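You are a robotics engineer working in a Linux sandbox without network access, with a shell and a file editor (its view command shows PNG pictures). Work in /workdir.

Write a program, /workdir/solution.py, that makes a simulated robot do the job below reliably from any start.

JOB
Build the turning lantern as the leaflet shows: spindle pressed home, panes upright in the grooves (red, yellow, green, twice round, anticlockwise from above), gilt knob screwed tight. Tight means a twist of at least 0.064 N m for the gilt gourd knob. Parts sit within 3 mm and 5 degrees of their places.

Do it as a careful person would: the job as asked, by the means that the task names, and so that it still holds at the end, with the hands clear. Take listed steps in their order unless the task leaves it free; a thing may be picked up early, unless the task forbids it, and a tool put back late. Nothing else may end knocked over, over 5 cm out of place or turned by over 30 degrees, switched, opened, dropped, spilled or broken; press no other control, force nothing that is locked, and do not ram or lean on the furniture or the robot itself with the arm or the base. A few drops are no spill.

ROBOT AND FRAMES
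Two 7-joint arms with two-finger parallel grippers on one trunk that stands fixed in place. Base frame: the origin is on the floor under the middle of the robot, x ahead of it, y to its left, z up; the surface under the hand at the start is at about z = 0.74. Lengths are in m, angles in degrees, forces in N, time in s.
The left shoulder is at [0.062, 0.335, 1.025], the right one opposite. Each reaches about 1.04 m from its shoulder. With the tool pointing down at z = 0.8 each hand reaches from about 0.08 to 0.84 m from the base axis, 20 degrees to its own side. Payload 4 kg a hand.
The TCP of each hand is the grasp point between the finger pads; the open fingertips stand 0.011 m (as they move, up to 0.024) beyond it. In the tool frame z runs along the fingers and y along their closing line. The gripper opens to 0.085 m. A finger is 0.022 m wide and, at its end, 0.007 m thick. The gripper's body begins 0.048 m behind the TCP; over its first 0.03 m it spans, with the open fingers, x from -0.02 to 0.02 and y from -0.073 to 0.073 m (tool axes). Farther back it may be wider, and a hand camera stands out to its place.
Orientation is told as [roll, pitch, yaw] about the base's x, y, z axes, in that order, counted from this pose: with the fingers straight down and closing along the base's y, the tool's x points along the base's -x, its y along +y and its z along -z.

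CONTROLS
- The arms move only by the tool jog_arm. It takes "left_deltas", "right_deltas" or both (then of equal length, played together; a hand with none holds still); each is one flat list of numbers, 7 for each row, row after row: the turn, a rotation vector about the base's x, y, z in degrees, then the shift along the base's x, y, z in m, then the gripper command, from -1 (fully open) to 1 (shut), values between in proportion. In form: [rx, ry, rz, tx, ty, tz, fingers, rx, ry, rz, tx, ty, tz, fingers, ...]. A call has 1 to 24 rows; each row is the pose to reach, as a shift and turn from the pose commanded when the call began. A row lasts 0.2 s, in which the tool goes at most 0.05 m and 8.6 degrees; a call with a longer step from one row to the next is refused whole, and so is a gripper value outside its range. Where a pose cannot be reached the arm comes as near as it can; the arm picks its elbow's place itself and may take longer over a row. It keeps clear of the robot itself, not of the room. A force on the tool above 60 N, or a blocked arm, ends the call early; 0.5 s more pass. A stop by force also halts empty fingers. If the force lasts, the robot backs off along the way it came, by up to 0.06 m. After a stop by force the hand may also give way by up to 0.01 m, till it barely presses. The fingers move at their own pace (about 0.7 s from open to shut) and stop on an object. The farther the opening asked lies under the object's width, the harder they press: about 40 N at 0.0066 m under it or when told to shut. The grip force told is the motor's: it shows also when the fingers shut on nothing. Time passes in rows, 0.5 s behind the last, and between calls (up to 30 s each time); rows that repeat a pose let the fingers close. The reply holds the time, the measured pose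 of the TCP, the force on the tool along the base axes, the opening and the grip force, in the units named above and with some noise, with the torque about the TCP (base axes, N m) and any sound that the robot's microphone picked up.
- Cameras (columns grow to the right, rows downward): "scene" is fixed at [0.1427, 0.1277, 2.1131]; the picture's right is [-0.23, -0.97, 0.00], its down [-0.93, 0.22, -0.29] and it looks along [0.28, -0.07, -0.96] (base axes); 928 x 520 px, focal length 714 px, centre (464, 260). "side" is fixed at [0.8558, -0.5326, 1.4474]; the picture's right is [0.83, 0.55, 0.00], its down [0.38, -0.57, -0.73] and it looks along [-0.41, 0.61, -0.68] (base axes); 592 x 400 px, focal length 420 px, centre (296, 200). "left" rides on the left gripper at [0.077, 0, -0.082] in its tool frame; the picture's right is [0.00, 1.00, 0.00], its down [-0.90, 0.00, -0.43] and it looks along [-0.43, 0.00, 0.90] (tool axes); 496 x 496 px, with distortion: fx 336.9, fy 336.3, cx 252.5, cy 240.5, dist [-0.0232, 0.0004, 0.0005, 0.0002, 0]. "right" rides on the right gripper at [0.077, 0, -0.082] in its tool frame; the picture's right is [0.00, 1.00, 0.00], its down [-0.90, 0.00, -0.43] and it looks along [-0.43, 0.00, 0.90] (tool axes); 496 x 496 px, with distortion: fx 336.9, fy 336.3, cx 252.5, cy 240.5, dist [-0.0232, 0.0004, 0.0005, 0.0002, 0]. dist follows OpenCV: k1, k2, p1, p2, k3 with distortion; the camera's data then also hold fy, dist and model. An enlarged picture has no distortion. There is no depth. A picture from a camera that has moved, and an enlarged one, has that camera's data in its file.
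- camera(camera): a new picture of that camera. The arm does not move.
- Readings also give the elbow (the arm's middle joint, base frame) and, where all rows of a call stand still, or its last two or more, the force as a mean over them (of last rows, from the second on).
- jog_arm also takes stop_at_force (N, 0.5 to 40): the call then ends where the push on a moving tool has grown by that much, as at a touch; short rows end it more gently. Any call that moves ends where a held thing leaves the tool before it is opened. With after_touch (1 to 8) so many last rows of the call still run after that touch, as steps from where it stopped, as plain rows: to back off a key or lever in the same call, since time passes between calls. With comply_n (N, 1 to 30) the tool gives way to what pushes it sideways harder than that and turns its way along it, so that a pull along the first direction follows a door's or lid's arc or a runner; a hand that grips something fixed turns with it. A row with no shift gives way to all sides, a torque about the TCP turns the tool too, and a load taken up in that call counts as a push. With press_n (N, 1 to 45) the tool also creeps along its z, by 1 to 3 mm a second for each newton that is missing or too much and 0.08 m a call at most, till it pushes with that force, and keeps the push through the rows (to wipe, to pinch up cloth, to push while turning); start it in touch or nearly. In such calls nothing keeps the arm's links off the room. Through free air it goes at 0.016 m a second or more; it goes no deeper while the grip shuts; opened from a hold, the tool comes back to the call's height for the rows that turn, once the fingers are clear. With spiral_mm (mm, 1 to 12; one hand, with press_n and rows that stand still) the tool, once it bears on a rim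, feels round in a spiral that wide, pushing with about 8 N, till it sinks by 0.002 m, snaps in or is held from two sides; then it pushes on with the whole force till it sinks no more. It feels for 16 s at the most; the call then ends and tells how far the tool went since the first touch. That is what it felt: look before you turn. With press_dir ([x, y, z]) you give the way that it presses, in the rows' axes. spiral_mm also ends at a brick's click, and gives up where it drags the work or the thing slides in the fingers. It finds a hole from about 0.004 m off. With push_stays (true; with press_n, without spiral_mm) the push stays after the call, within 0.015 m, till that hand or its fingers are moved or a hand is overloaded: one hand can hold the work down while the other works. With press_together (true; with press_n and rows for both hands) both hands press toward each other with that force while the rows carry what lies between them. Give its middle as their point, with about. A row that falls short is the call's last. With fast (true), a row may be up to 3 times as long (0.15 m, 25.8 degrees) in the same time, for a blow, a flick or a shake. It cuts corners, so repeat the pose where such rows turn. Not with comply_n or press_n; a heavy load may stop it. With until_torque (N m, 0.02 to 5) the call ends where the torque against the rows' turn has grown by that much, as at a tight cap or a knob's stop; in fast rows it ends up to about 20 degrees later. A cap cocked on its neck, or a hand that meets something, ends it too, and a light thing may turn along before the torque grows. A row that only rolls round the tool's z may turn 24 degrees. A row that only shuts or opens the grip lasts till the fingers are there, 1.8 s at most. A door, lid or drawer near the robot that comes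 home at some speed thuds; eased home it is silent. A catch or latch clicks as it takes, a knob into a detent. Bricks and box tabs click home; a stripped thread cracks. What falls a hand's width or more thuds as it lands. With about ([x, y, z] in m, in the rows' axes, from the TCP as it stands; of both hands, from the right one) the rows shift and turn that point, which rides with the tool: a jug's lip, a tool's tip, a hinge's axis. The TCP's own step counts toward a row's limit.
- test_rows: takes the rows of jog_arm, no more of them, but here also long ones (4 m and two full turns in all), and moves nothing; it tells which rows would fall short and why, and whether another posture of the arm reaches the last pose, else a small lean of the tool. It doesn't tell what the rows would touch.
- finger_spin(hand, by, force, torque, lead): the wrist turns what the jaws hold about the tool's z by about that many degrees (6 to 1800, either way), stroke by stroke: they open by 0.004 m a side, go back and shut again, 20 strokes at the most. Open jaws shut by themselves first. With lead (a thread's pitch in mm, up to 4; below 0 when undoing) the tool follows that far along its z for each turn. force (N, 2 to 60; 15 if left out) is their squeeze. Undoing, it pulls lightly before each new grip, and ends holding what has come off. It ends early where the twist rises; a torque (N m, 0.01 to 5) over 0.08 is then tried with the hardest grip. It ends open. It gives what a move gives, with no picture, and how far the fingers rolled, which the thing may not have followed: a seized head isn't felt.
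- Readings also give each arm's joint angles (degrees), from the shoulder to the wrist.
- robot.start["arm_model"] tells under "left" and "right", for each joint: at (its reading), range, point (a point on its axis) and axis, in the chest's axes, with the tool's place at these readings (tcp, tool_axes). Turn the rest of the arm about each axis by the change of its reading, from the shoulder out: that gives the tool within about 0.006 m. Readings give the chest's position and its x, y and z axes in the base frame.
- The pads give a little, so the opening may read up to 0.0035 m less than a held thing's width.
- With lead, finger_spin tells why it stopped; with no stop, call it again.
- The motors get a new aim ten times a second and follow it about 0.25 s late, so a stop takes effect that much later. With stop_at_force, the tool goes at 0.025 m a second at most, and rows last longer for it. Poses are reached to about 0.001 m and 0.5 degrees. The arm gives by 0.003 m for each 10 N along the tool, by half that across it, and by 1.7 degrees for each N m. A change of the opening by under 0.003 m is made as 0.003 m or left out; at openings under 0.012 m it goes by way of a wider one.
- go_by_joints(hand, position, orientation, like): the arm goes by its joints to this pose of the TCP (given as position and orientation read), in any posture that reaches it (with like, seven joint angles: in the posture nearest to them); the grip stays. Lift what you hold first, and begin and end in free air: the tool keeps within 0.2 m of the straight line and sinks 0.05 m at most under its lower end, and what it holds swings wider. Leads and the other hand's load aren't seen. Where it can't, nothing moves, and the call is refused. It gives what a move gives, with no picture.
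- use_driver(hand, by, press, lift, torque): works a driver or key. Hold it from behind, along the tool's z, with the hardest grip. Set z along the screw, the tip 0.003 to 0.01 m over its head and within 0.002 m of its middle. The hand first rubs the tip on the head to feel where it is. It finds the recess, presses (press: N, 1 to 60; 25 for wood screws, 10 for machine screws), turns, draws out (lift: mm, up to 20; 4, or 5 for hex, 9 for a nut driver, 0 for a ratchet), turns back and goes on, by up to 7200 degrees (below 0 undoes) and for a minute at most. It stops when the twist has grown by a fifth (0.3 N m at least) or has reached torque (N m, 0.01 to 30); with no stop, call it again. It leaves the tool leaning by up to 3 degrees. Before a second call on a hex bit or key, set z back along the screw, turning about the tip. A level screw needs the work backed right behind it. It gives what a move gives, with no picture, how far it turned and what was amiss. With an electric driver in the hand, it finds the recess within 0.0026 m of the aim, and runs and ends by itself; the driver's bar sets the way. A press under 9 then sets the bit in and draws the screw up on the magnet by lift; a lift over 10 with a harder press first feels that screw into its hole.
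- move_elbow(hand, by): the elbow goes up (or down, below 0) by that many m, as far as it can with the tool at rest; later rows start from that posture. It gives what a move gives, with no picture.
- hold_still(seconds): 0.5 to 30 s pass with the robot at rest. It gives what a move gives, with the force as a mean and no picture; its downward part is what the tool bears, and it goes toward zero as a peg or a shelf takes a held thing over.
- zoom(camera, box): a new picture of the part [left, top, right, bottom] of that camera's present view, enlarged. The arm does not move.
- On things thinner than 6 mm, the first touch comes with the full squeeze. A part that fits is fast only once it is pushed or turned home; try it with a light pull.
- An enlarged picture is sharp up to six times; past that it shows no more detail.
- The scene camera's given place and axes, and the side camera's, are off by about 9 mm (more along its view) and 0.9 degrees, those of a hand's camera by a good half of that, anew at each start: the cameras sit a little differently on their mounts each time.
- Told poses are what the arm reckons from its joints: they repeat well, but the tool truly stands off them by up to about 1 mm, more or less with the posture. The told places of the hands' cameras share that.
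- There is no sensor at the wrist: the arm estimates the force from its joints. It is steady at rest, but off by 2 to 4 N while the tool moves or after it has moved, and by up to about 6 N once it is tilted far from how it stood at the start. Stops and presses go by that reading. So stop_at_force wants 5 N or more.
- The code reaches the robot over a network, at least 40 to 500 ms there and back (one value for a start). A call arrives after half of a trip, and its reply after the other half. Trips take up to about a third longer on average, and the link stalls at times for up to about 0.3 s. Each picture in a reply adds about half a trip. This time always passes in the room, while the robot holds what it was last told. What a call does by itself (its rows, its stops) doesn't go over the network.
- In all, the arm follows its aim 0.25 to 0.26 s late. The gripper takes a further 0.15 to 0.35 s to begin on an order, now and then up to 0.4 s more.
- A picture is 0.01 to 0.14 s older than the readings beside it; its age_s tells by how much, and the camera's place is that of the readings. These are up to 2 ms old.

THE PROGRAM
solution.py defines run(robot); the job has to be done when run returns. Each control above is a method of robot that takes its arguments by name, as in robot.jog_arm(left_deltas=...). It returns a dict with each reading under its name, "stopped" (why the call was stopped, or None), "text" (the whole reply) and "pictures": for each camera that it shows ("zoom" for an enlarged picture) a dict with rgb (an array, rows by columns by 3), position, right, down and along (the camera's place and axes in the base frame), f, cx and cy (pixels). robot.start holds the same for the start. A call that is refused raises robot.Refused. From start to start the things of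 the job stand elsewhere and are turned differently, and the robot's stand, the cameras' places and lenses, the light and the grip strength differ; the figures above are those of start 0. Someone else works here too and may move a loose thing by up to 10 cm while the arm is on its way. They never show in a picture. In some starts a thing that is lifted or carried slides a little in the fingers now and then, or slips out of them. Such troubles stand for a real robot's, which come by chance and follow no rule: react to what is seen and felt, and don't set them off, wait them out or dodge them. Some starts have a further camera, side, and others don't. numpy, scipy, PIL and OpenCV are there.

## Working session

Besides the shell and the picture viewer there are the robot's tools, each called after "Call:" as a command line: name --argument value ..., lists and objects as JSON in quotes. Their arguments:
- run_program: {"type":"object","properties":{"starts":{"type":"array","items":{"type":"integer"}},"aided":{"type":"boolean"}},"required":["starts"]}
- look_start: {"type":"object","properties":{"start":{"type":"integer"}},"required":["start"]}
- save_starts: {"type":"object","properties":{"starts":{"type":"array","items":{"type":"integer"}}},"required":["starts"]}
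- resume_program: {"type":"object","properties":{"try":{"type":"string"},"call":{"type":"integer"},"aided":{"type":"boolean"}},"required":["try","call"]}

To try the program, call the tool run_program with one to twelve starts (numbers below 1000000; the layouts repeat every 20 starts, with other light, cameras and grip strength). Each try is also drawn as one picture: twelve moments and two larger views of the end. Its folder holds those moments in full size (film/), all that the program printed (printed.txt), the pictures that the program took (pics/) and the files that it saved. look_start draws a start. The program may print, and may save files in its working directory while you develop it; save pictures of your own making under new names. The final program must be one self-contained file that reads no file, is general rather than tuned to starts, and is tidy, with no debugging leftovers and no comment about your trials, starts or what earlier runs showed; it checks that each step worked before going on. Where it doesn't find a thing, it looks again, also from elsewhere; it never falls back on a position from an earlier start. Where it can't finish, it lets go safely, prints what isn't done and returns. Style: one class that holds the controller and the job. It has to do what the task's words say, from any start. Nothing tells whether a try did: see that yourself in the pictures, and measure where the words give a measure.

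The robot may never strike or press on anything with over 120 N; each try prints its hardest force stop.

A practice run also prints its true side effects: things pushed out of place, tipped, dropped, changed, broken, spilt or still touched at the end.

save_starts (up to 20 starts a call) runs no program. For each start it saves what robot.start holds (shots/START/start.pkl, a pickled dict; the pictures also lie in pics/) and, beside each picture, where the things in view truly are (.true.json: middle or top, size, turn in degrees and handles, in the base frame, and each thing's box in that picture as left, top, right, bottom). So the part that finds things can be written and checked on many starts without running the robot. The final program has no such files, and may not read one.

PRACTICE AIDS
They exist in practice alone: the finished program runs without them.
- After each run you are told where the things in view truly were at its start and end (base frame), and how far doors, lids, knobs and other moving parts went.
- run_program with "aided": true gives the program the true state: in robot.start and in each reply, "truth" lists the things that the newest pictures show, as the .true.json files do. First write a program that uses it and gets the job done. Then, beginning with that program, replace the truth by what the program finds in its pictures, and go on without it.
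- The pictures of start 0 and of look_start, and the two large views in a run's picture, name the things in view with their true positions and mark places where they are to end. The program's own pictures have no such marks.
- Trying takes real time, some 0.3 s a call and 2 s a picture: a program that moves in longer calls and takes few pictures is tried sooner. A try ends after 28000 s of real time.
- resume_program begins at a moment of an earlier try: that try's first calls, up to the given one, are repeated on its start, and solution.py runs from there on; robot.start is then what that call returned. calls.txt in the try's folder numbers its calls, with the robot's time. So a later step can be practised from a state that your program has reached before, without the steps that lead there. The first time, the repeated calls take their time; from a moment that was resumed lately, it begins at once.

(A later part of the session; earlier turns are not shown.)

```bash
cd /workdir && cat src/a_geometry.py
```

```text
"""Builds the turning lantern with two arms.

Every part has a small model of convex pieces. Colour maps tell roughly where a part is; the
model's edges are then fitted to enlarged hand-camera pictures: on the table, in the fingers
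and in the lantern. Lengths are in m (the models' in mm), angles in degrees. A hand's frame has
its origin at the TCP, z up along the fingers, y along their closing line and the camera at -x.
"""
from contextlib import suppress
from types import SimpleNamespace as Record

import cv2
import numpy as np
from scipy.ndimage import map_coordinates
from scipy.optimize import least_squares
from scipy.spatial import ConvexHull
from scipy.spatial.transform import Rotation

MM = 1e-3
TABLE = 0.74
UP = np.array([0.0, 0.0, 1.0])


# ---------------------------------------------------------------- poses

def pose(xyz=(0, 0, 0), rpy=(0, 0, 0)):
    """A 4 x 4 pose from a position and [roll, pitch, yaw]."""
    frame = np.eye(4)
    frame[:3, :3] = Rotation.from_euler("xyz", rpy, degrees=True).as_matrix()
    frame[:3, 3] = xyz
    return frame


def shift(x=0.0, y=0.0, z=0.0):
    return pose((x, y, z))


def spin(yaw):
    return pose(rpy=(0, 0, yaw))


def twist(step):
    """Poses from rows of [shift, rotation vector in degrees]."""
    step = np.asarray(step, float)
    frames = np.zeros(step.shape[:-1] + (4, 4))
    frames[..., :3, :3] = Rotation.from_rotvec(step[..., 3:], degrees=True).as_matrix()
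    frames[..., :3, 3] = step[..., :3]
    frames[..., 3, 3] = 1
    return frames


def inv(frame):
    return np.linalg.inv(frame)


def apply(frame, points):
    return np.asarray(points) @ frame[:3, :3].T + frame[:3, 3]


def unit(vectors):
    return vectors / np.maximum(np.linalg.norm(vectors, axis=-1, keepdims=True), 1e-12)


def turn_of(frame):
    """The rotation vector of a pose, in degrees."""
    return Rotation.from_matrix(frame[:3, :3]).as_rotvec(degrees=True)


def yaw_of(frame):
    return np.degrees(np.arctan2(frame[1, 0] - frame[0, 1], frame[0, 0] + frame[1, 1]))


def lean_of(frame):
    return np.degrees(np.arccos(np.clip(frame[2, 2], -1, 1)))


def level(frame):
    return pose(frame[:3, 3], (0, 0, yaw_of(frame)))


def grounded(frame):
    """A pose set level on the table."""
    return pose((*frame[:2, 3], TABLE), (0, 0, yaw_of(frame)))


def bearing(origin, place):
    """The direction from one point to another, seen from above."""
    return np.degrees(np.arctan2(place[1] - origin[1], place[0] - origin[0]))


def apart(a, b):
    """The distance of two poses, seen from above."""
    return float(np.linalg.norm(a[:2, 3] - b[:2, 3]))


def placed(frames, points):
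    return points @ frames[:, :3, :3].transpose(0, 2, 1) + frames[:, None, :3, 3]


def scattered(places):
    """Poses at these places, turned anyhow."""
    frames = np.tile(np.eye(4), (len(places), 1, 1))
    frames[:, :3, :3], frames[:, :3, 3] = Rotation.random(len(places), 3).as_matrix(), places
    return frames


def evolve(frames, score, sizes, count):
    """The best pose and its score, found by varying the best of some poses by ever smaller steps."""
    random = np.random.default_rng(2)
    for size in sizes:
        scores = score(frames, size)
        best = frames[np.argsort(-scores)[:int(10 + 90 * size)]]
        steps = random.normal(0, size, (count, 6)) * random.uniform(0.2, 1, (count, 1)) * (0.02, 0.02, 0.02, 25, 25, 25)
        frames = np.vstack([best, best[random.integers(len(best), size=count)] @ twist(steps)])
    return best[0], scores.max()


# ---------------------------------------------------------------- models of the parts

def block(x, y, z, turn=0.0):
    return apply(spin(turn), [(i, j, k) for i in x for j in y for k in z])


def lathe(profile, sides=32, at=(0, 0), turn=0.0):
    """The corners of a round piece from its (radius, height) profile."""
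    angles = np.radians(turn + np.arange(sides) * 360 / sides)
    return np.array([(at[0] + r * np.cos(a), at[1] + r * np.sin(a), z)
                     for r, z in profile for a in angles])


def model(pieces, loops=(), covers=()):
    """A model from convex pieces, closed lines on upward faces, and pieces that only hide."""
    hulls = [ConvexHull(np.asarray(corners, float) * MM) for corners in list(pieces) + list(covers)]
    planes = [np.unique(hull.equations.round(7), axis=0) for hull in hulls]
    edges = np.array([[*hull.points[np.delete(hull.simplices[face], k)],
                       hull.equations[face, :3], hull.equations[other, :3]]
                      for hull in hulls[:len(pieces)] for face, others in enumerate(hull.neighbors)
                      for k, other in enumerate(others) if other > face]).reshape(-1, 4, 3)
    a, b, n1, n2 = edges.transpose(1, 0, 2)
    keep = (n1 * n2).sum(1) < 0.99999
    for out, back in ((n1, n2), (n2, n1)):
        inward = -unit(back - out * (out * back).sum(1, keepdims=True))
        beside = (a + b) / 2 + 0.05 * MM * (out + inward)
        for piece in planes:
            keep &= (beside @ piece[:, :3].T + piece[:, 3]).max(1) > 0
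    lines = [[a, b, UP, -UP] for loop in loops
             for a, b in zip(np.asarray(loop) * MM, np.roll(loop, 1, axis=0) * MM)]
    return Record(planes=planes, corners=[hull.points[hull.vertices] for hull in hulls],
                  edges=np.concatenate([edges[keep], np.reshape(lines, (-1, 4, 3))]))


def joined(parts):
    """One model from (model, pose) pairs."""
    planes, corners, edges = [], [], []
    for shape, frame in parts:
        planes += [p @ inv(frame) for p in shape.planes]
        corners += [apply(frame, c) for c in shape.corners]
        edges.append(shape.edges @ frame[:3, :3].T)
        edges[-1][:, :2] += frame[:3, 3]
    return Record(planes=planes, corners=corners, edges=np.concatenate(edges))


def bevelled(shape):
    """The model with more planes at its edges and corners, so that they tell distances well."""
    ways = unit(block(*[(-1, 0, 1)] * 3)[np.arange(27) != 13])
    planes = [np.vstack([planes, np.column_stack([ways, -(corners @ ways.T).max(0)])])
              for planes, corners in zip(shape.planes, shape.corners)]
    return Record(planes=planes, corners=shape.corners)


def polar(radius, angle):
    return radius * np.cos(np.radians(angle)), radius * np.sin(np.radians(angle))


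def post_pieces():
    """Tenon, core, red bead, pin and the four fins that form the grooves."""
    pieces = [np.vstack([block((-2.8, 2.8), (-4.8, 4.8), (0,)), block((-4, 4), (-6, 6), (2.4, 20))]),
              lathe([(5.25, 20), (5.25, 130)], 12), lathe([(3, 20.6), (3, 129.4)], 16, (3.7, 0)),
              lathe([(3.6, 130), (3.6, 139), (1, 145.1)], 16)]
    for groove in (120, -120):
        for side in (1, -1):
            pieces.append(np.vstack([block((2, 11.1), (1.92 * side, 4.65 * side), (20, 125.8), groove),
                                     block((2, 11.1), (3.4 * side, 4.65 * side), (130,), groove)]))
    return pieces


def pane_model():
    """A pane is mostly seen edge on, so that its short edges have to count several times."""
    shape = model([block((-31.8, 31.8), (-1.45, 1.45), (0, 108))])
    short = np.linalg.norm(shape.edges[:, 0] - shape.edges[:, 1], axis=1) < 5 * MM
    shape.edges = np.concatenate([shape.edges] + [shape.edges[short]] * 5)
    return shape


def finger_reach(opening):
    """How far the fingertips stand beyond the TCP at this opening."""
    return 0.0242 - 0.05715 * (1 - np.sqrt(1 - ((opening - 0.012) / 0.1143) ** 2))


def fingers(opening):
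    """What the fingers hide, in the hand's frame."""
    half, tip = opening / 2 / MM, -finger_reach(opening) / MM
    covers = []
    for turn in (0, 180):
        covers += [block((-12, 12), (half - 0.2, half + 8.5), (tip - 1, tip + 39), turn),
                   block((-9, 9), (half + 7, half + 15), (tip + 4, tip + 45), turn),
                   block((-21, 21), (min(half, 12) - 0.5, 75), (tip + 38, 70), turn)]
    return model([], covers=covers)


CORNERS = [30 + 60 * k for k in range(6)]
RING_TOPS = [lathe([(r, 21)], 48, polar(30, a)) for a in (0, 120, 240) for r in (19.3, 21.6)]
BUSH_TOP = [lathe([(r, 30)], 24) for r in (4.3, 7.95)]
MOUTHS = [apply(spin(a), [(70.6, -6.35, 36), (79.4, -6.35, 36), (79.4, 6.35, 36), (70.6, 6.35, 36)])
          for a in CORNERS]
WALLS = ([block((60.3, 69.5), (-30, 30), (14, 35.6), a + 30) for a in CORNERS]
         + [block((65.7, 84.4), (-11.4, 11.4), (14, 36), a) for a in CORNERS])
BUSH = lathe([(7.95, 14), (7.95, 30)], 24)
PLATE = lathe([(102, 0.5), (102, 11.5), (98.3, 14.7)], 6, turn=30)
SHAPES = {
    "base": model([PLATE] + WALLS, RING_TOPS + BUSH_TOP + MOUTHS, [BUSH]),
    "marks": model([], RING_TOPS + BUSH_TOP + MOUTHS, WALLS + [BUSH]),
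    "tea light": model([lathe([(18, 0.3), (18, 17.6), (17.6, 18)], 48),
                        lathe([(3, 18), (4.5, 22), (4.3, 26), (2.5, 31.5), (0.5, 35)], 16)]),
    "spindle": model([lathe([(2.2, 0), (3, 2), (3, 13)]), lathe([(7, 13), (7, 28.5), (6.5, 29)]),
                      lathe([(3, 29), (3, 85), (1, 89)])]),
    "wheel": model([lathe([(9.4, 34), (9.4, 56.7)]), lathe([(40.2, 0.3), (40.2, 36)], 64)],
                   [lathe([(39, 36.05)], 64)]),
    "post": model(post_pieces()),
    "pane": pane_model(),
    "roof": model([block((59.3, 72.4), (-30, 30), (0.3, 7.4), a + 30) for a in CORNERS]
                  + [lathe([(12.5, 0.3), (12.5, 8.2)], 24, polar(75.06, a)) for a in CORNERS]
                  + [lathe([(12.6, 20), (12.6, 44)]), lathe([(2.9, 44), (2.9, 53), (2.2, 54)], 16)],
                  [lathe([(4.15, 8.25)], 16, polar(75.06, a)) for a in CORNERS]),
    "knob": model([lathe([(11, 0), (13.9, 4.8), (13.9, 13.1), (7.2, 19.1)], 28),
                   lathe([(7.2, 19.1), (8.8, 24.7), (5.55, 31.1), (0.5, 36.3)], 28)]),
    "post rack": model([block((-50.3, 50.3), (-80, 125), (0.5, 25))]),
    "pane rack": model([block((-71.5, 71.5), (-95.5, 95.5), (0.5, 22))]),
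    "leaflet": model([[(x, y, z) for x, z in ((0, 0), (149, 257), (190, 0)) for y in (-212, 212)]]),
}

# Simpler and slightly larger models, to keep clear of.
BULKS = dict(SHAPES, **{
    "base": model([PLATE, BUSH] + WALLS),
    "tea light": model([lathe([(18.5, 0), (18.5, 18)], 12), lathe([(5, 18), (4, 35)], 6)]),
    "spindle": model([lathe([(7.5, 0), (7.5, 29), (3, 89)], 8)]),
    "wheel": model([lathe([(41, 0), (41, 38)], 16), lathe([(10, 38), (10, 57)], 8)]),
    "post": model([block((-9, 7), (-12, 12), (0, 145))]),
    "pane": model([block((-32, 32), (-4, 4), (0, 108))]),
    "roof": model([lathe([(13, 20), (13, 54)], 8)] + [piece for a in CORNERS for piece in (
        block((58, 74), (-48, 48), (0, 9), a + 30), block((85, 112), (-4, 4), (0, 24), a),
        np.vstack([block((12,), (-4, 4), (22, 40), a), block((75,), (-4, 4), (0, 14), a)]))]),
    "knob": model([lathe([(14, 0), (14, 14), (8, 30), (2, 37)], 8)]),
})
BULKS = {kind: bevelled(shape) for kind, shape in BULKS.items()}

MIDDLES = {kind: shift(0, 0, np.vstack(shape.corners)[:, 2].max() / 2) for kind, shape in BULKS.items()}

# Places in the racks (the rows nearest to the robot first) and in the lantern.
POST_SLOTS = [pose((x * MM, y * MM, 6 * MM), (0, 0, -90)) for x in (-30, 30) for y in (-55, 0, 55)]
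SPINDLE_SLOT = shift(0, 105 * MM, 12 * MM)
PANE_SLOTS = [pose((x * MM, y * MM, 4 * MM), (0, 0, 90)) for x in (-55, 0, 55) for y in (48, -48)]
SEATS = {
    "tea light": [spin(a) @ shift(30 * MM, 0, 15 * MM) for a in (0, 120, 240)],
    "spindle": [shift(0, 0, 15.7 * MM)],
    "wheel": [shift(0, 0, 60 * MM)],
    "post": [spin(a) @ shift(75.06 * MM, 0, 16 * MM) for a in CORNERS],
    "pane": [spin(a + 30) @ shift(65 * MM, 0, 35.6 * MM) @ spin(90) for a in CORNERS],
    "roof": [shift(0, 0, 146 * MM)],
    "knob": [shift(0, 0, 190 * MM)],
}


# ---------------------------------------------------------------- fitting models to pictures

def project(view, points):
    local = apply(inv(view.frame), points)
    return view.centre + view.f * local[..., :2] / np.maximum(local[..., 2:], 1e-3)


def hidden(points, eye, shape, frame):
    """Which points the pieces of a model hide from the eye."""
    back = inv(frame)
    points, eye = apply(back, points), apply(back, eye)
    length = np.linalg.norm(eye - points, axis=1)
    result = np.zeros(len(points), bool)
    for planes in shape.planes:
        start = points @ planes[:, :3].T + planes[:, 3] + 0.06 * MM
        slope = planes[:, :3] @ eye + planes[:, 3] + 0.06 * MM - start
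        cut = -start / np.where(np.abs(slope) < 1e-12, 1e-12, slope)
        enter = np.where(slope <= -1e-12, cut, 0).max(axis=1, initial=0)
        leave = np.where(slope > -1e-12, cut, 1).min(axis=1, initial=1)
        result |= (leave - enter) * length > 0.2 * MM
    return result


def outline(view, shape, frame, others=(), count=500):
    """Points along the model's edges that a view shows, with their directions and weights."""
    a, b, n1, n2 = shape.edges.transpose(1, 0, 2)
    sight = apply(inv(frame), view.frame[:3, 3]) - (a + b) / 2
    front1, front2 = (n1 * sight).sum(1) > 0, (n2 * sight).sum(1) > 0
    rim = front1 != front2
    keep = rim | (front1 & front2 & ((n1 * n2).sum(1) < 0.75))
    a, b, weight = a[keep], b[keep], np.where(rim[keep], 1.0, 0.6)
    span = np.linalg.norm(project(view, apply(frame, a)) - project(view, apply(frame, b)), axis=1)
    marks = np.concatenate([[0], np.cumsum(np.minimum(span, 1500))])
    along = np.arange(0.5, marks[-1], max(2.0, marks[-1] / (4 * count)))
    edge = np.searchsorted(marks, along) - 1
    share = (along - marks[edge]) / (marks[edge + 1] - marks[edge])
    points = a[edge] + (b - a)[edge] * share[:, None]
    world = apply(frame, points)
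    pixels = project(view, world)
    size = np.array(view.rgb.shape[1::-1])
    seen = np.flatnonzero(((pixels > 3) & (pixels < size - 4)).all(1))
    for cover, place in [(shape, frame), *others, *view.covers]:
        seen = seen[~hidden(world[seen], view.frame[:3, 3], cover, place)]
    seen = seen[np.linspace(0, len(seen) - 1, min(count, len(seen))).astype(int)]
    return points[seen], unit(b - a)[edge[seen]], weight[edge[seen]]


def normals(view, frame, points, directions):
    """The pixels of edge points, and the edges' normals in the picture."""
    pixels = project(view, apply(frame, points))
    along = unit(project(view, apply(frame, points + 1e-4 * directions)) - pixels)
    return pixels, along[:, ::-1] * (-1, 1)


def gradients(view):
    """The colour gradients of a picture, and the size of one that counts as an edge."""
    if "gradients" not in view.cache:
        smooth = cv2.GaussianBlur(np.sqrt(view.rgb.astype(np.float32) + 10) * 22, (0, 0), 0.9)
        gx, gy = cv2.Sobel(smooth, -1, 1, 0) / 8, cv2.Sobel(smooth, -1, 0, 1) / 8
        grain = np.percentile(np.sqrt((gx ** 2 + gy ** 2).sum(2)), 40)
        view.cache["gradients"] = gx, gy, 2.5 + 2 * grain
    return view.cache["gradients"]


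def edge_map(view, blur):
    """Edge strength for eight directions, spread over some pixels."""
    if "edges" not in view.cache:
        gx, gy, floor = gradients(view)
        xx, xy, yy = (gx * gx).sum(2), (gx * gy).sum(2), (gy * gy).sum(2)
        angle = 0.5 * np.arctan2(2 * xy, xx - yy)
        strength = (xx + yy) / (xx + yy + floor ** 2)
        view.cache["edges"] = [(strength * np.cos(angle - k * np.pi / 8) ** 24).astype(np.float32)
                               for k in range(8)]
    radius = int(2 ** round(np.log2(np.clip(blur, 1, 32))))
    if radius not in view.cache:
        disc = cv2.getStructuringElement(cv2.MORPH_RECT, (2 * (radius // 2) + 1,) * 2)
        view.cache[radius] = np.stack([
            cv2.GaussianBlur(cv2.dilate(cv2.blur(layer, (3, 3)), disc), (0, 0), 0.7 * radius)
            for layer in view.cache["edges"]])
    return view.cache[radius]


def nearest_edges(view, pixels, across, reach):
    """For each point, the offset and the strength of the best edge along its normal."""
    gx, gy, floor = gradients(view)
    offsets = np.arange(-reach - 1, reach + 1.01, 0.5)
    grid = (pixels[:, None] + across[:, None] * offsets[:, None]).astype(np.float32)
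    sx, sy = (cv2.remap(g, grid[..., 0], grid[..., 1], cv2.INTER_CUBIC) for g in (gx, gy))
    nx, ny = across[:, 0, None, None], across[:, 1, None, None]
    power = np.linalg.norm(sx * nx + sy * ny, axis=2)
    square = power > 1.8 * np.linalg.norm(sy * nx - sx * ny, axis=2)
    before, here, after = power[:, :-2], power[:, 1:-1], power[:, 2:]
    strength = here ** 2 / (here ** 2 + floor ** 2) * (here >= before) * (here > after) * square[:, 1:-1]
    best = (strength * np.exp(-(offsets[1:-1] / reach) ** 2)).argmax(1)
    rows = np.arange(len(best))
    before, here, after = before[rows, best], here[rows, best], after[rows, best]
    fraction = 0.5 * (before - after) / np.minimum(before - 2 * here + after, -1e-6)
    return offsets[best + 1] + 0.5 * np.clip(fraction, -1, 1), strength[rows, best]


def search(view, shape, frame, spread, axes, others):
    """A few promising steps from a guessed pose, by ever finer sampling of the edge maps."""
    points, directions, weight = outline(view, shape, frame, others, 200)
    if len(points) < 12:
        return np.zeros((1, 6))
    random = np.random.default_rng(1)
    local, toward = inv(axes) @ frame, inv(view.frame) @ axes
    points = apply(local, points)
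    directions = directions @ local[:3, :3].T

    def pictured(steps, where):
        frames = toward @ twist(steps)
        seen = where @ frames[:, :3, :3].transpose(0, 2, 1) + frames[:, None, :3, 3]
        return view.centre + view.f * seen[..., :2] / np.maximum(seen[..., 2:], 1e-3)

    moved = np.linalg.norm(pictured(np.diag(spread), points) - pictured(np.zeros((1, 6)), points), axis=2)
    pixels_per_spread = np.maximum(moved.mean(1), 1e-6)
    blur = 1.0
    while np.prod(np.maximum(1, pixels_per_spread / blur)) > 700:
        blur *= 2
    steps = random.uniform(-1, 1, (2500, 6)) * spread
    steps[0] = 0
    size = np.array(view.rgb.shape[1::-1]) - 1
    while True:
        pixels = pictured(steps, points)
        along = pictured(steps, points + 1e-4 * directions) - pixels
        bins = np.round(np.arctan2(along[..., 0], -along[..., 1]) * 8 / np.pi).astype(int) % 8
        at = np.clip(np.round(pixels), 0, size).astype(int)
        score = edge_map(view, blur)[bins, at[..., 1], at[..., 0]] @ weight / weight.sum()
        order = np.argsort(-score * (1 - 0.02 * ((steps / np.maximum(spread, 1e-9)) ** 2).mean(1)))
        picked, room = [], np.ones(len(steps), bool)
        for index in order[:600]:
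            if room[index] and len(picked) < (4 if blur <= 1 else 12):
                picked.append(index)
                room &= np.abs(pixels[:, ::10] - pixels[index, ::10]).max(2).mean(1) > 1.5 * blur
        if blur <= 1:
            return steps[picked]
        jitter = np.minimum(spread, 1.3 * blur * spread / pixels_per_spread)
        steps = np.vstack([steps[picked], np.repeat(steps[picked], 1500 // len(picked), axis=0)])
        steps[len(picked):] += random.normal(0, 0.6, (len(steps) - len(picked), 6)) * jitter
        steps = np.clip(steps, -1.2 * spread, 1.2 * spread)
        blur /= 2


def matches(view, frame, samples, reach):
    """Edge points of a model with the places, normals and weights of the edges found for them."""
    points, directions, weight = samples
    pixels, across = normals(view, frame, points, directions)
    offset, strength = nearest_edges(view, pixels, across, reach)
    return Record(points=points, pixels=pixels + across * offset[:, None], across=across,
                  weight=weight * strength, offset=offset, full=weight.sum())


def misfit(view, frame, match):
    return ((project(view, apply(frame, match.points)) - match.pixels) * match.across).sum(1)


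def refine(views, shape, frame, spread, axes, others, step):
    """Draws a model onto the nearest edges; gives its pose and the share of edges that agree."""
    free, local = np.flatnonzero(spread), inv(axes) @ frame
    step, used = step.copy(), []
    for stage, reach in enumerate((3.0, 3.0, 2.5, 2.0, 2.0, 2.0)):
        place = axes @ twist(step) @ local
        if stage % 3 == 0:
            used = [(view, outline(view, shape, place, others)) for view in views]
            used = [(view, samples) for view, samples in used if len(samples[0]) >= 12]
        if not used:
            return Record(pose=place, support=0.0, step=step, shown=0)
        found = [(view, matches(view, place, samples, reach)) for view, samples in used]

        def errors(at):
            return np.concatenate([misfit(view, axes @ twist(at) @ local, m) for view, m in found])

        error = errors(step)
        weight = np.concatenate([m.weight / m.full for _, m in found])
        support = float(weight @ np.exp(-(error / 1.5) ** 2) / len(found))
        if len(free):
            slope = np.stack([(errors(step + 1e-3 * spread * np.eye(6)[k]) - error) / 1e-3 for k in free], 1)
            weight = 150 * weight / (1 + (error / (0.4 * reach)) ** 2)
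            prior = 6 * np.eye(len(free))
            step[free] -= spread[free] * np.linalg.solve(
                slope.T @ (slope * weight[:, None]) + prior,
                slope.T @ (error * weight) + prior @ (step[free] / spread[free]))
    shown = sum(len(m.points) for _, m in found)
    return Record(pose=axes @ twist(step) @ local, support=support * min(shown / 120, 1), step=step, shown=shown)


def fit(views, shape, frame, spread, axes=None, others=()):
    """Fits a model near a guessed pose.

    spread says how far it may be off along and about the given axes (its own, if there are
    none), in mm and degrees; others are the (model, pose) pairs that may hide it.
    """
    spread = np.array(spread, float) * (MM, MM, MM, 1, 1, 1)
    axes = frame if axes is None else axes
    starts = search(views[0], shape, frame, spread, axes, others) if spread.any() else np.zeros((1, 6))
    fits = [refine(views, shape, frame, spread, axes, others, step) for step in starts]
    return max(fits, key=lambda f: f.support - 0.01 * ((f.step / np.maximum(spread, 1e-9)) ** 2).sum())
```

```bash
cd /workdir && cat src/b_colour.py; cat ed.py dr.sh sm.sh lg.sh
```

```text
# ---------------------------------------------------------------- finding things by colour

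def ramp(values, low, high):
    return np.clip((values - low) / (high - low), 0, 1).astype(np.float32)


def ground(centre, half, step, height=0.0):
    """A level grid of points round a place, rows along x and columns along y."""
    x, y = (np.arange(c - h, c + h, step) for c, h in zip(centre, np.broadcast_to(half, 2)))
    return np.stack(np.meshgrid(x, y, [TABLE + height], indexing="ij"), -1)[:, :, 0]


def sampled(view, picture, points):
    pixels = np.clip(project(view, points), -9, 2000).astype(np.float32)
    return cv2.remap(picture, pixels[..., 0], pixels[..., 1], cv2.INTER_LINEAR)


def filled(view, corners):
    """The pixels that a convex piece covers."""
    pixels = np.clip(project(view, corners), -5000, 5000).round().astype(np.int32)
    return cv2.fillConvexPoly(np.zeros(view.rgb.shape[:2], np.uint8), cv2.convexHull(pixels), 1)


def closed(mask, size):
    return cv2.morphologyEx(mask.astype(np.uint8), cv2.MORPH_CLOSE, np.ones((size, size)))


def chroma(view):
    """log(R / B), log(R / G) and log(G) of each pixel."""
    red, green, blue = cv2.split(np.log(cv2.GaussianBlur(view.rgb.astype(np.float32), (0, 0), 0.7) + 8))
    return np.dstack([red - blue, red - green, green])


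def table_tint(view, known=None):
    """The colour of the table in a view: the bluest that is common, or the nearest to a known one."""
    if known is None:
        values = sampled(view, chroma(view), ground((0.55, 0), (0.2, 0.55), 0.005)).reshape(-1, 3)
    else:
        values = chroma(view)[::4, ::4].reshape(-1, 3)
    values = values[(values[:, 2] > 4.4) & (np.abs(values[:, 0] - values[:, 1]) < 0.25) & (values[:, 1] > -0.45)]
    if len(values) > 300:
        bluest = np.percentile(values[:, 0], 5) if known is None else known[0]
        values = values[np.abs(values[:, 0] - bluest) < 0.13]
    return np.median(values, axis=0) if len(values) > 300 else known


def colour_map(view, name):
    """How well each pixel fits a colour's name, from 0 to 1; "seen" leaves out the fingers."""
    if "seen" not in view.cache:
        warmth, redness, light = cv2.split(chroma(view) - view.tint.astype(np.float32))
        yellowness = warmth - redness
        seen = np.ones(light.shape, np.uint8)
        for shape, frame in view.covers:
            for corners in shape.corners:
                if apply(inv(view.frame) @ frame, corners)[:, 2].min() > 0.005:
                    seen &= 1 - filled(view, apply(frame, corners))
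        green = ramp(-redness, 0.15, 0.4) * ramp(yellowness, 0.1, 0.3)
        table = ramp(warmth, 0.2, 0.1) * (1 - green) * ramp(light, -1.3, -0.9)
        lit = ramp(light, -2.2, -1.6)
        maps = {"seen": 1.0, "table": table, "solid": 1 - table, "green": green,
                "red": ramp(redness - 0.75 * yellowness, 0.12, 0.3),
                "warm": ramp(yellowness, 0.25, 0.45) * ramp(yellowness - 0.6 * redness, 0, 0.15) * (1 - green) * lit,
                "white": (1 - table) * ramp(light, -0.3, -0.05) * ramp(warmth, 0.8, 0.55)}
        maps["coloured"] = np.clip(maps["red"] + maps["warm"] + green, 0, 1)
        maps["vivid"] = np.clip(maps["red"] + green + ramp(warmth, 1.15, 1.4), 0, 1)
        maps["not green"] = 1 - cv2.dilate(green, np.ones((7, 7), np.uint8))
        view.cache.update({key: (layer * seen).astype(np.float32) for key, layer in maps.items()})
    return view.cache[name]


def disc(radius, sides=24, turn=0.0):
    return lathe([(radius, 0)], sides, turn=turn)


def hexagon(radius):
    return disc(radius, 6, 30)


def box(x, y, margin=0.0):
    return block((x[0] - margin, x[1] + margin), (y[0] - margin, y[1] + margin), (0,))


def patches(height, yaws, *regions):
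    """A colour template at a height: (colour, outline, hole, the share of that colour that is enough)."""
    return Record(height=height * MM, yaws=yaws, regions=regions)


def rack_patches(x, y, *more):
    return patches(23, range(-50, 51, 4), ("coloured", box(x, y, -3), box(x, y, -16), 1),
                   ("warm", box(x, y), None, 0.45), ("table", box(x, y, 16), box(x, y, 4), 0.9), *more)


PEAR = np.vstack([box((-11, 6), (-16, 16)), box((17,) * 2, (-11, 11)), box((30,) * 2, (-2, 2))])
TEMPLATES = {
    "base": patches(15, range(0, 60, 4), ("solid", hexagon(99), None, 1), ("red", hexagon(99), None, 0.4),
                    ("solid", hexagon(99), hexagon(88), 1), ("table", hexagon(120), hexagon(107), 0.9)),
    "roof": patches(6, range(0, 60, 4), ("solid", hexagon(82), hexagon(70), 1),
                    ("red", hexagon(82), hexagon(70), 0.4), ("table", hexagon(62), hexagon(35), 0.6),
                    ("table", hexagon(108), hexagon(94), 0.8)),
    "post rack": rack_patches((-50, 50), (-80, 125), *[("not green", box((-70, 70), (-80, 125)), None, 1)] * 2),
    "pane rack": rack_patches((-71, 71), (-95, 95)),
    "wheel": patches(38, [0], ("solid", disc(37), None, 1), ("warm", disc(37), disc(14), 0.55),
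                     ("solid", disc(38), disc(28), 1), ("table", disc(58), disc(46), 0.85)),
    "tea light": patches(16, [0], ("white", disc(16), disc(6), 0.85), ("solid", disc(16), None, 1),
                         ("table", disc(32), disc(23), 0.9)),
    "knob": patches(13, [0], ("warm", disc(11), None, 0.8), ("table", disc(34), disc(25), 0.95)),
    "lying knob": patches(13, range(0, 360, 12), ("warm", box((-9, 4), (-11, 11)), None, 0.9),
                          ("warm", box((4, 22), (-5, 5)), None, 0.9),
                          ("table", box((-22, 36), (-22, 22)), PEAR, 0.95)),
    "leaflet": patches(0, range(-24, 25, 2), ("white", box((3, 20), (-200, 200)), None, 0.7),
                       ("solid", box((3, 20), (-205, 205)), None, 1),
                       ("table", box((-20, -3), (-200, 200)), None, 0.9),
                       ("table", box((0, 20), (-250, 250)), box((-9, 30), (-220, 220)), 0.9)),
}

# The ways a part may rest: its template, its pose in the template's frame, and how far off that may be.
KNOB_LYING = pose((-9 * MM, 0, 14.5 * MM), (0, 90, 0))
RESTING = {
    "tea light": [("tea light", np.eye(4), (5, 5, 0, 0, 0, 0))],
    "wheel": [("wheel", np.eye(4), (9, 9, 0, 0, 0, 0))],
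    "roof": [("roof", np.eye(4), (6, 6, 0, 0, 0, 4))],
    "knob": [("lying knob", KNOB_LYING, (5, 5, 0, 0, 0, 15)),
             ("lying knob", pose((-8 * MM, 0, 18.3 * MM), (0, 113.7, 0)), (5, 5, 0, 0, 0, 15)),
             ("knob", np.eye(4), (6, 6, 0, 0, 0, 0))],
}

# For the search after a fall: the colour that gives a part away, and the things that do not have it.
RACKS = ("post rack", "pane rack")
TELLTALES = {"tea light": ("white", ("base", "roof")), "pane": ("vivid", RACKS), "roof": ("red", RACKS),
             **{kind: ("warm", ("base", "roof")) for kind in ("spindle", "wheel", "post", "knob")}}


def stencil(outline_mm, hole, yaw, step):
    """A kernel that averages over a turned outline, less its hole."""
    half = int(np.linalg.norm(outline_mm, axis=1).max() * MM / step) + 2
    kernel = np.zeros((2 * half + 1,) * 2, np.uint8)
    for corners, value in ((outline_mm, 1), (hole, 0)):
        if corners is not None:
            cells = (apply(spin(yaw), corners)[:, 1::-1] * MM / step + half) * 16
            cv2.fillConvexPoly(kernel, cv2.convexHull(cells.round().astype(np.int32)), value, shift=4)
    return kernel.astype(np.float32) / max(kernel.sum(), 1)


def spot(view, kind, centre=(0.55, 0), half=(0.42, 0.68), step=0.003, count=4):
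    """The places near a centre that look most like a thing, as (score, pose), the best first."""
    template = TEMPLATES[kind]
    points = ground(centre, half, step, template.height)
    layers = {name: sampled(view, colour_map(view, name), points)
              for name in {"seen"} | {region[0] for region in template.regions}}
    scores = np.ones((len(template.yaws),) + points.shape[:2], np.float32)
    for score, yaw in zip(scores, template.yaws):
        for name, outline_mm, hole, enough in template.regions:
            kernel = stencil(outline_mm, hole, yaw, step)
            share, seen = (cv2.filter2D(layers[key], -1, kernel, borderType=cv2.BORDER_CONSTANT)
                           for key in (name, "seen"))
            share = (share + 0.6 * enough * (1 - seen)) / enough
            score *= np.minimum(share, 0.95 + 0.05 * share * enough) * ramp(seen, 0.2, 0.5)
    best, found = scores.max(0), []
    size = np.linalg.norm(template.regions[0][1], axis=1).max() * MM
    for _ in range(count):
        cell = np.unravel_index(cv2.GaussianBlur(best, (0, 0), 0.7).argmax(), best.shape)
        yaw = template.yaws[scores[:, cell[0], cell[1]].argmax()]
        found.append((float(best[cell]), pose((*points[cell][:2], TABLE), (0, 0, yaw))))
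        best[np.linalg.norm(points - points[cell], axis=2) < size + 0.018] = 0
    return sorted(found, key=lambda item: -item[0])


def table_outline(view):
    """The lines that bound the table's top, as far as a view shows it."""
    points = ground((0.55, 0), (0.45, 0.7), 0.005)
    top = cv2.morphologyEx((sampled(view, colour_map(view, "table"), points) > 0.6).astype(np.uint8),
                           cv2.MORPH_OPEN, np.ones((7, 7), np.uint8))
    _, labels, sizes, _ = cv2.connectedComponentsWithStats(top)
    return ConvexHull(points[labels == 1 + sizes[1:, cv2.CC_STAT_AREA].argmax()][:, :2]).equations


def pane_colour(view, frame):
    """The colour of a pane, from the edges of its frame that a view shows."""
    rim = [(x, 0, 108) for x in range(-30, 31, 2)] + [(x, 0, z) for x in (-32, 32) for z in range(30, 107, 2)]
    points = apply(frame, np.array(rim) * MM)
    points = points[~hidden(points, view.frame[:3, 3], SHAPES["pane"], frame)]
    votes = [sampled(view, colour_map(view, name), points[None]).mean() for name in ("red", "warm", "green")]
    return ("red", "yellow", "green")[int(np.argmax(votes))]


def band_contrast(views, frame, others):
    """How plainly the wavy band shows that is printed near the foot of a pane with this pose."""
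    x, z = np.meshgrid(np.arange(-22, 23, 2), (12, 13.5, 15, 20, 22))
    sums = np.zeros(2)
    for view in views:
        eye = apply(inv(frame), view.frame[:3, 3])
        points = apply(frame, np.dstack([x, np.full(x.shape, 1.45 * np.sign(eye[1])), z]) * MM)
        seen = sampled(view, colour_map(view, "seen"), points).min(0) > 0.5
        for shape, place in others:
            seen &= ~hidden(points.reshape(-1, 3), view.frame[:3, 3], shape, place).reshape(x.shape).any(0)
        colours = sampled(view, chroma(view), points)
        contrast = np.linalg.norm(colours[:3] - colours[3:].mean(0), axis=2).max(0)
        if seen.sum() > 5:
            sums += unit(eye)[1] ** 2 * seen.mean() * np.array([np.median(contrast[seen]), 1])
    return sums[0] / sums[1] if sums[1] > 0.02 else 0.25


def bead_redness(views, frame, others):
    """How red the views are where they show the bead of a post with this pose; below 0 if they are not."""
    points = apply(frame, lathe([(3.05, z) for z in range(26, 125, 4)], 8, (3.7, 0)) * MM)
    total = 0.0
    for view in views:
        seen = np.ones(len(points), bool)
        for shape, place in [(SHAPES["post"], frame), *others, *view.covers]:
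            seen &= ~hidden(points, view.frame[:3, 3], shape, place)
        total += (seen * sampled(view, colour_map(view, "red") - 0.3 * colour_map(view, "seen"), points[None])).mean()
    return total


def depth_map(view, items):
    """For each pixel, how far ahead the nearest of some (model, pose) pairs lies."""
    depth = np.full(view.rgb.shape[:2], 9.0, np.float32)
    for shape, frame in items:
        for planes, corners in zip(shape.planes, shape.corners):
            ahead = apply(inv(view.frame) @ frame, corners)[:, 2]
            planes = planes @ inv(frame) @ view.frame
            planes = planes[planes[:, 3] > 0]
            if ahead.min() > 0.005 and len(planes):
                rows, columns = np.nonzero(filled(view, apply(frame, corners)))
                rays = np.column_stack([(np.column_stack([columns, rows]) - view.centre) / view.f, np.ones(len(rows))])
                hits = (planes[:, 3] / np.maximum(-rays @ planes[:, :3].T, 1e-9)).max(1)
                depth[rows, columns] = np.minimum(depth[rows, columns], np.minimum(hits, ahead.max()))
    return depth


def evidence(view, kind, known, table):
    """Notes in a view where a part may show that the known things do not explain (1), and where it cannot (-1).

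    It shows by its colour, and by its edges on the plain top of a rack of that colour.
    """
    colour, unlike = TELLTALES[kind]
    found = closed(colour_map(view, colour) > 0.5, 5)
    if kind == "pane":
        cv2.drawContours(found, cv2.findContours(found, cv2.RETR_EXTERNAL, cv2.CHAIN_APPROX_SIMPLE)[0], -1, 1, -1)
    found = cv2.morphologyEx(found, cv2.MORPH_OPEN, np.ones((3, 3)))
    rays = np.dstack([(np.indices(found.shape)[::-1].transpose(1, 2, 0) - view.centre) / view.f, np.ones(found.shape)])
    rays = rays @ view.frame[:3, :3].T
    ends = view.frame[:3, 3] + rays * (view.frame[2, 3] - TABLE) / np.maximum(-rays[..., 2:], 0.05)
    explained = (ends[..., :2] @ table[:, :2].T + table[:, 2]).max(2) > 0
    for thing in known:
        corners = apply(where(thing), np.vstack(BULKS[thing.kind].corners))
        if thing.kind not in unlike and apply(inv(view.frame), corners)[:, 2].max() > 0.02:
            mask = cv2.dilate(filled(view, corners), np.ones((7, 7))) > 0
            if thing.kind in RACKS:
                top = cv2.erode(filled(view, corners[corners[:, 2] > TABLE + 0.01]), np.ones((11, 11))) > 0
                found[top], mask[top] = closed(edge_map(view, 1).max(0) > 0.3, 11)[top], False
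            explained |= mask
    view.depth = depth_map(view, [(SHAPES[thing.kind], where(thing)) for thing in known])
    view.evidence = (2.0 * found - 1 - found * explained).astype(np.float32) * colour_map(view, "seen")


def surface(shape, count=200):
    """Points spread over a model's faces, and normals as long as the share of its area that each stands for."""
    hulls = [ConvexHull(corners) for corners in shape.corners]
    a, b, c = np.vstack([hull.points[hull.simplices] for hull in hulls]).transpose(1, 0, 2)
    areas = np.cumsum(np.linalg.norm(np.cross(b - a, c - a), axis=1))
    face = np.searchsorted(areas, (np.arange(count) + 0.5) / count * areas[-1])
    u, v = (np.arange(count)[:, None] * ratio % 1 for ratio in (0.754878, 0.569840))
    points = a[face] + np.sqrt(u) * ((1 - v) * b[face] + v * c[face] - a[face])
    return points, np.vstack([hull.equations[:, :3] for hull in hulls])[face] / count


def cover(views, shape, seeds):
    """The pose near some seed points in which a model covers the views' evidence best, and how well."""
    points, faces = surface(shape)
    middle, corners = points.mean(0), np.vstack(shape.corners)

    def score(frames, size):
        frames[:, 2, 3] += np.maximum(TABLE - placed(frames, corners - middle)[..., 2].min(1), 0)
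        total = np.zeros(len(frames))
        for view in views:
            local = inv(view.frame) @ frames
            seen = placed(local, points - middle)
            facing = np.maximum(-(unit(seen) * (faces @ local[:, :3, :3].transpose(0, 2, 1))).sum(2), 0)
            pixels = (view.centre + view.f * seen[..., :2] / np.maximum(seen[..., 2:], 1e-3)).astype(np.float32)
            value, depth = (cv2.remap(layer, pixels, None, cv2.INTER_LINEAR) for layer in (view.evidence, view.depth))
            total += (facing * np.maximum(value, 0.8 * size - 1) * (seen[..., 2] < depth + 0.004)).sum(1)
        return total

    frame, share = evolve(scattered(np.resize(seeds, (4000, 3))), score, np.geomspace(1, 0.02, 16), 1200)
    return frame @ shift(*-middle), share
def sub(path, pairs):
    s=open(path).read()
    for a,b in pairs:
        assert s.count(a)==1,(path,a,s.count(a))
        s=s.replace(a,b)
    open(path,'w').write(s)
def swap(path,start,end,new):
    s=open(path).read(); assert s.count(start)==1,(start,s.count(start))
    a=s.index(start); b=s.index(end,a) if end else len(s)
    open(path,'w').write(s[:a]+new+s[b:])
A,B,C,D,Z=('src/'+n for n in('a_geometry.py','b_colour.py','c_arm.py','d_class.py','z_dev.py'))
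#!/bin/sh
# dr.sh RUN : short log of a rescue run
awk '{ if ($1 ~ /^[0-9]+$/) n=$1; if ($0 ~ /TROUBLE|SEATED|Error|DROP|FALLEN|RESCUE|COVER|^share|STOP|press_n|^band|File /) print ($1 ~ /^[0-9]+$/ ? "" : n": ")$0 }' runs/$1/printed.txt | uniq | cut -c1-${2:-135}
#!/bin/sh
for d in runs/$1_*; do echo "== $d seated $(grep -a -c ' SEATED' $d/printed.txt) $(grep -a 'ALL-DONE' $d/printed.txt)"; awk '{ if ($1 ~ /^[0-9]+$/) n=$1; if ($0 ~ /TROUBLE|Stopped|Error|thud|crack/) print ($1 ~ /^[0-9]+$/ ? "" : n": ")$0 }' $d/printed.txt | cut -c1-${2:-150} | tail -12; done
#!/bin/sh
# lg.sh RUNDIR-suffix FROM TO : log lines for calls FROM..TO
awk -v a=$2 -v b=$3 '{ if ($1 ~ /^[0-9]+$/) n=$1; if (n>=a && n<=b && NF) print }' runs/$1/printed.txt | cut -c1-${4:-190}
```

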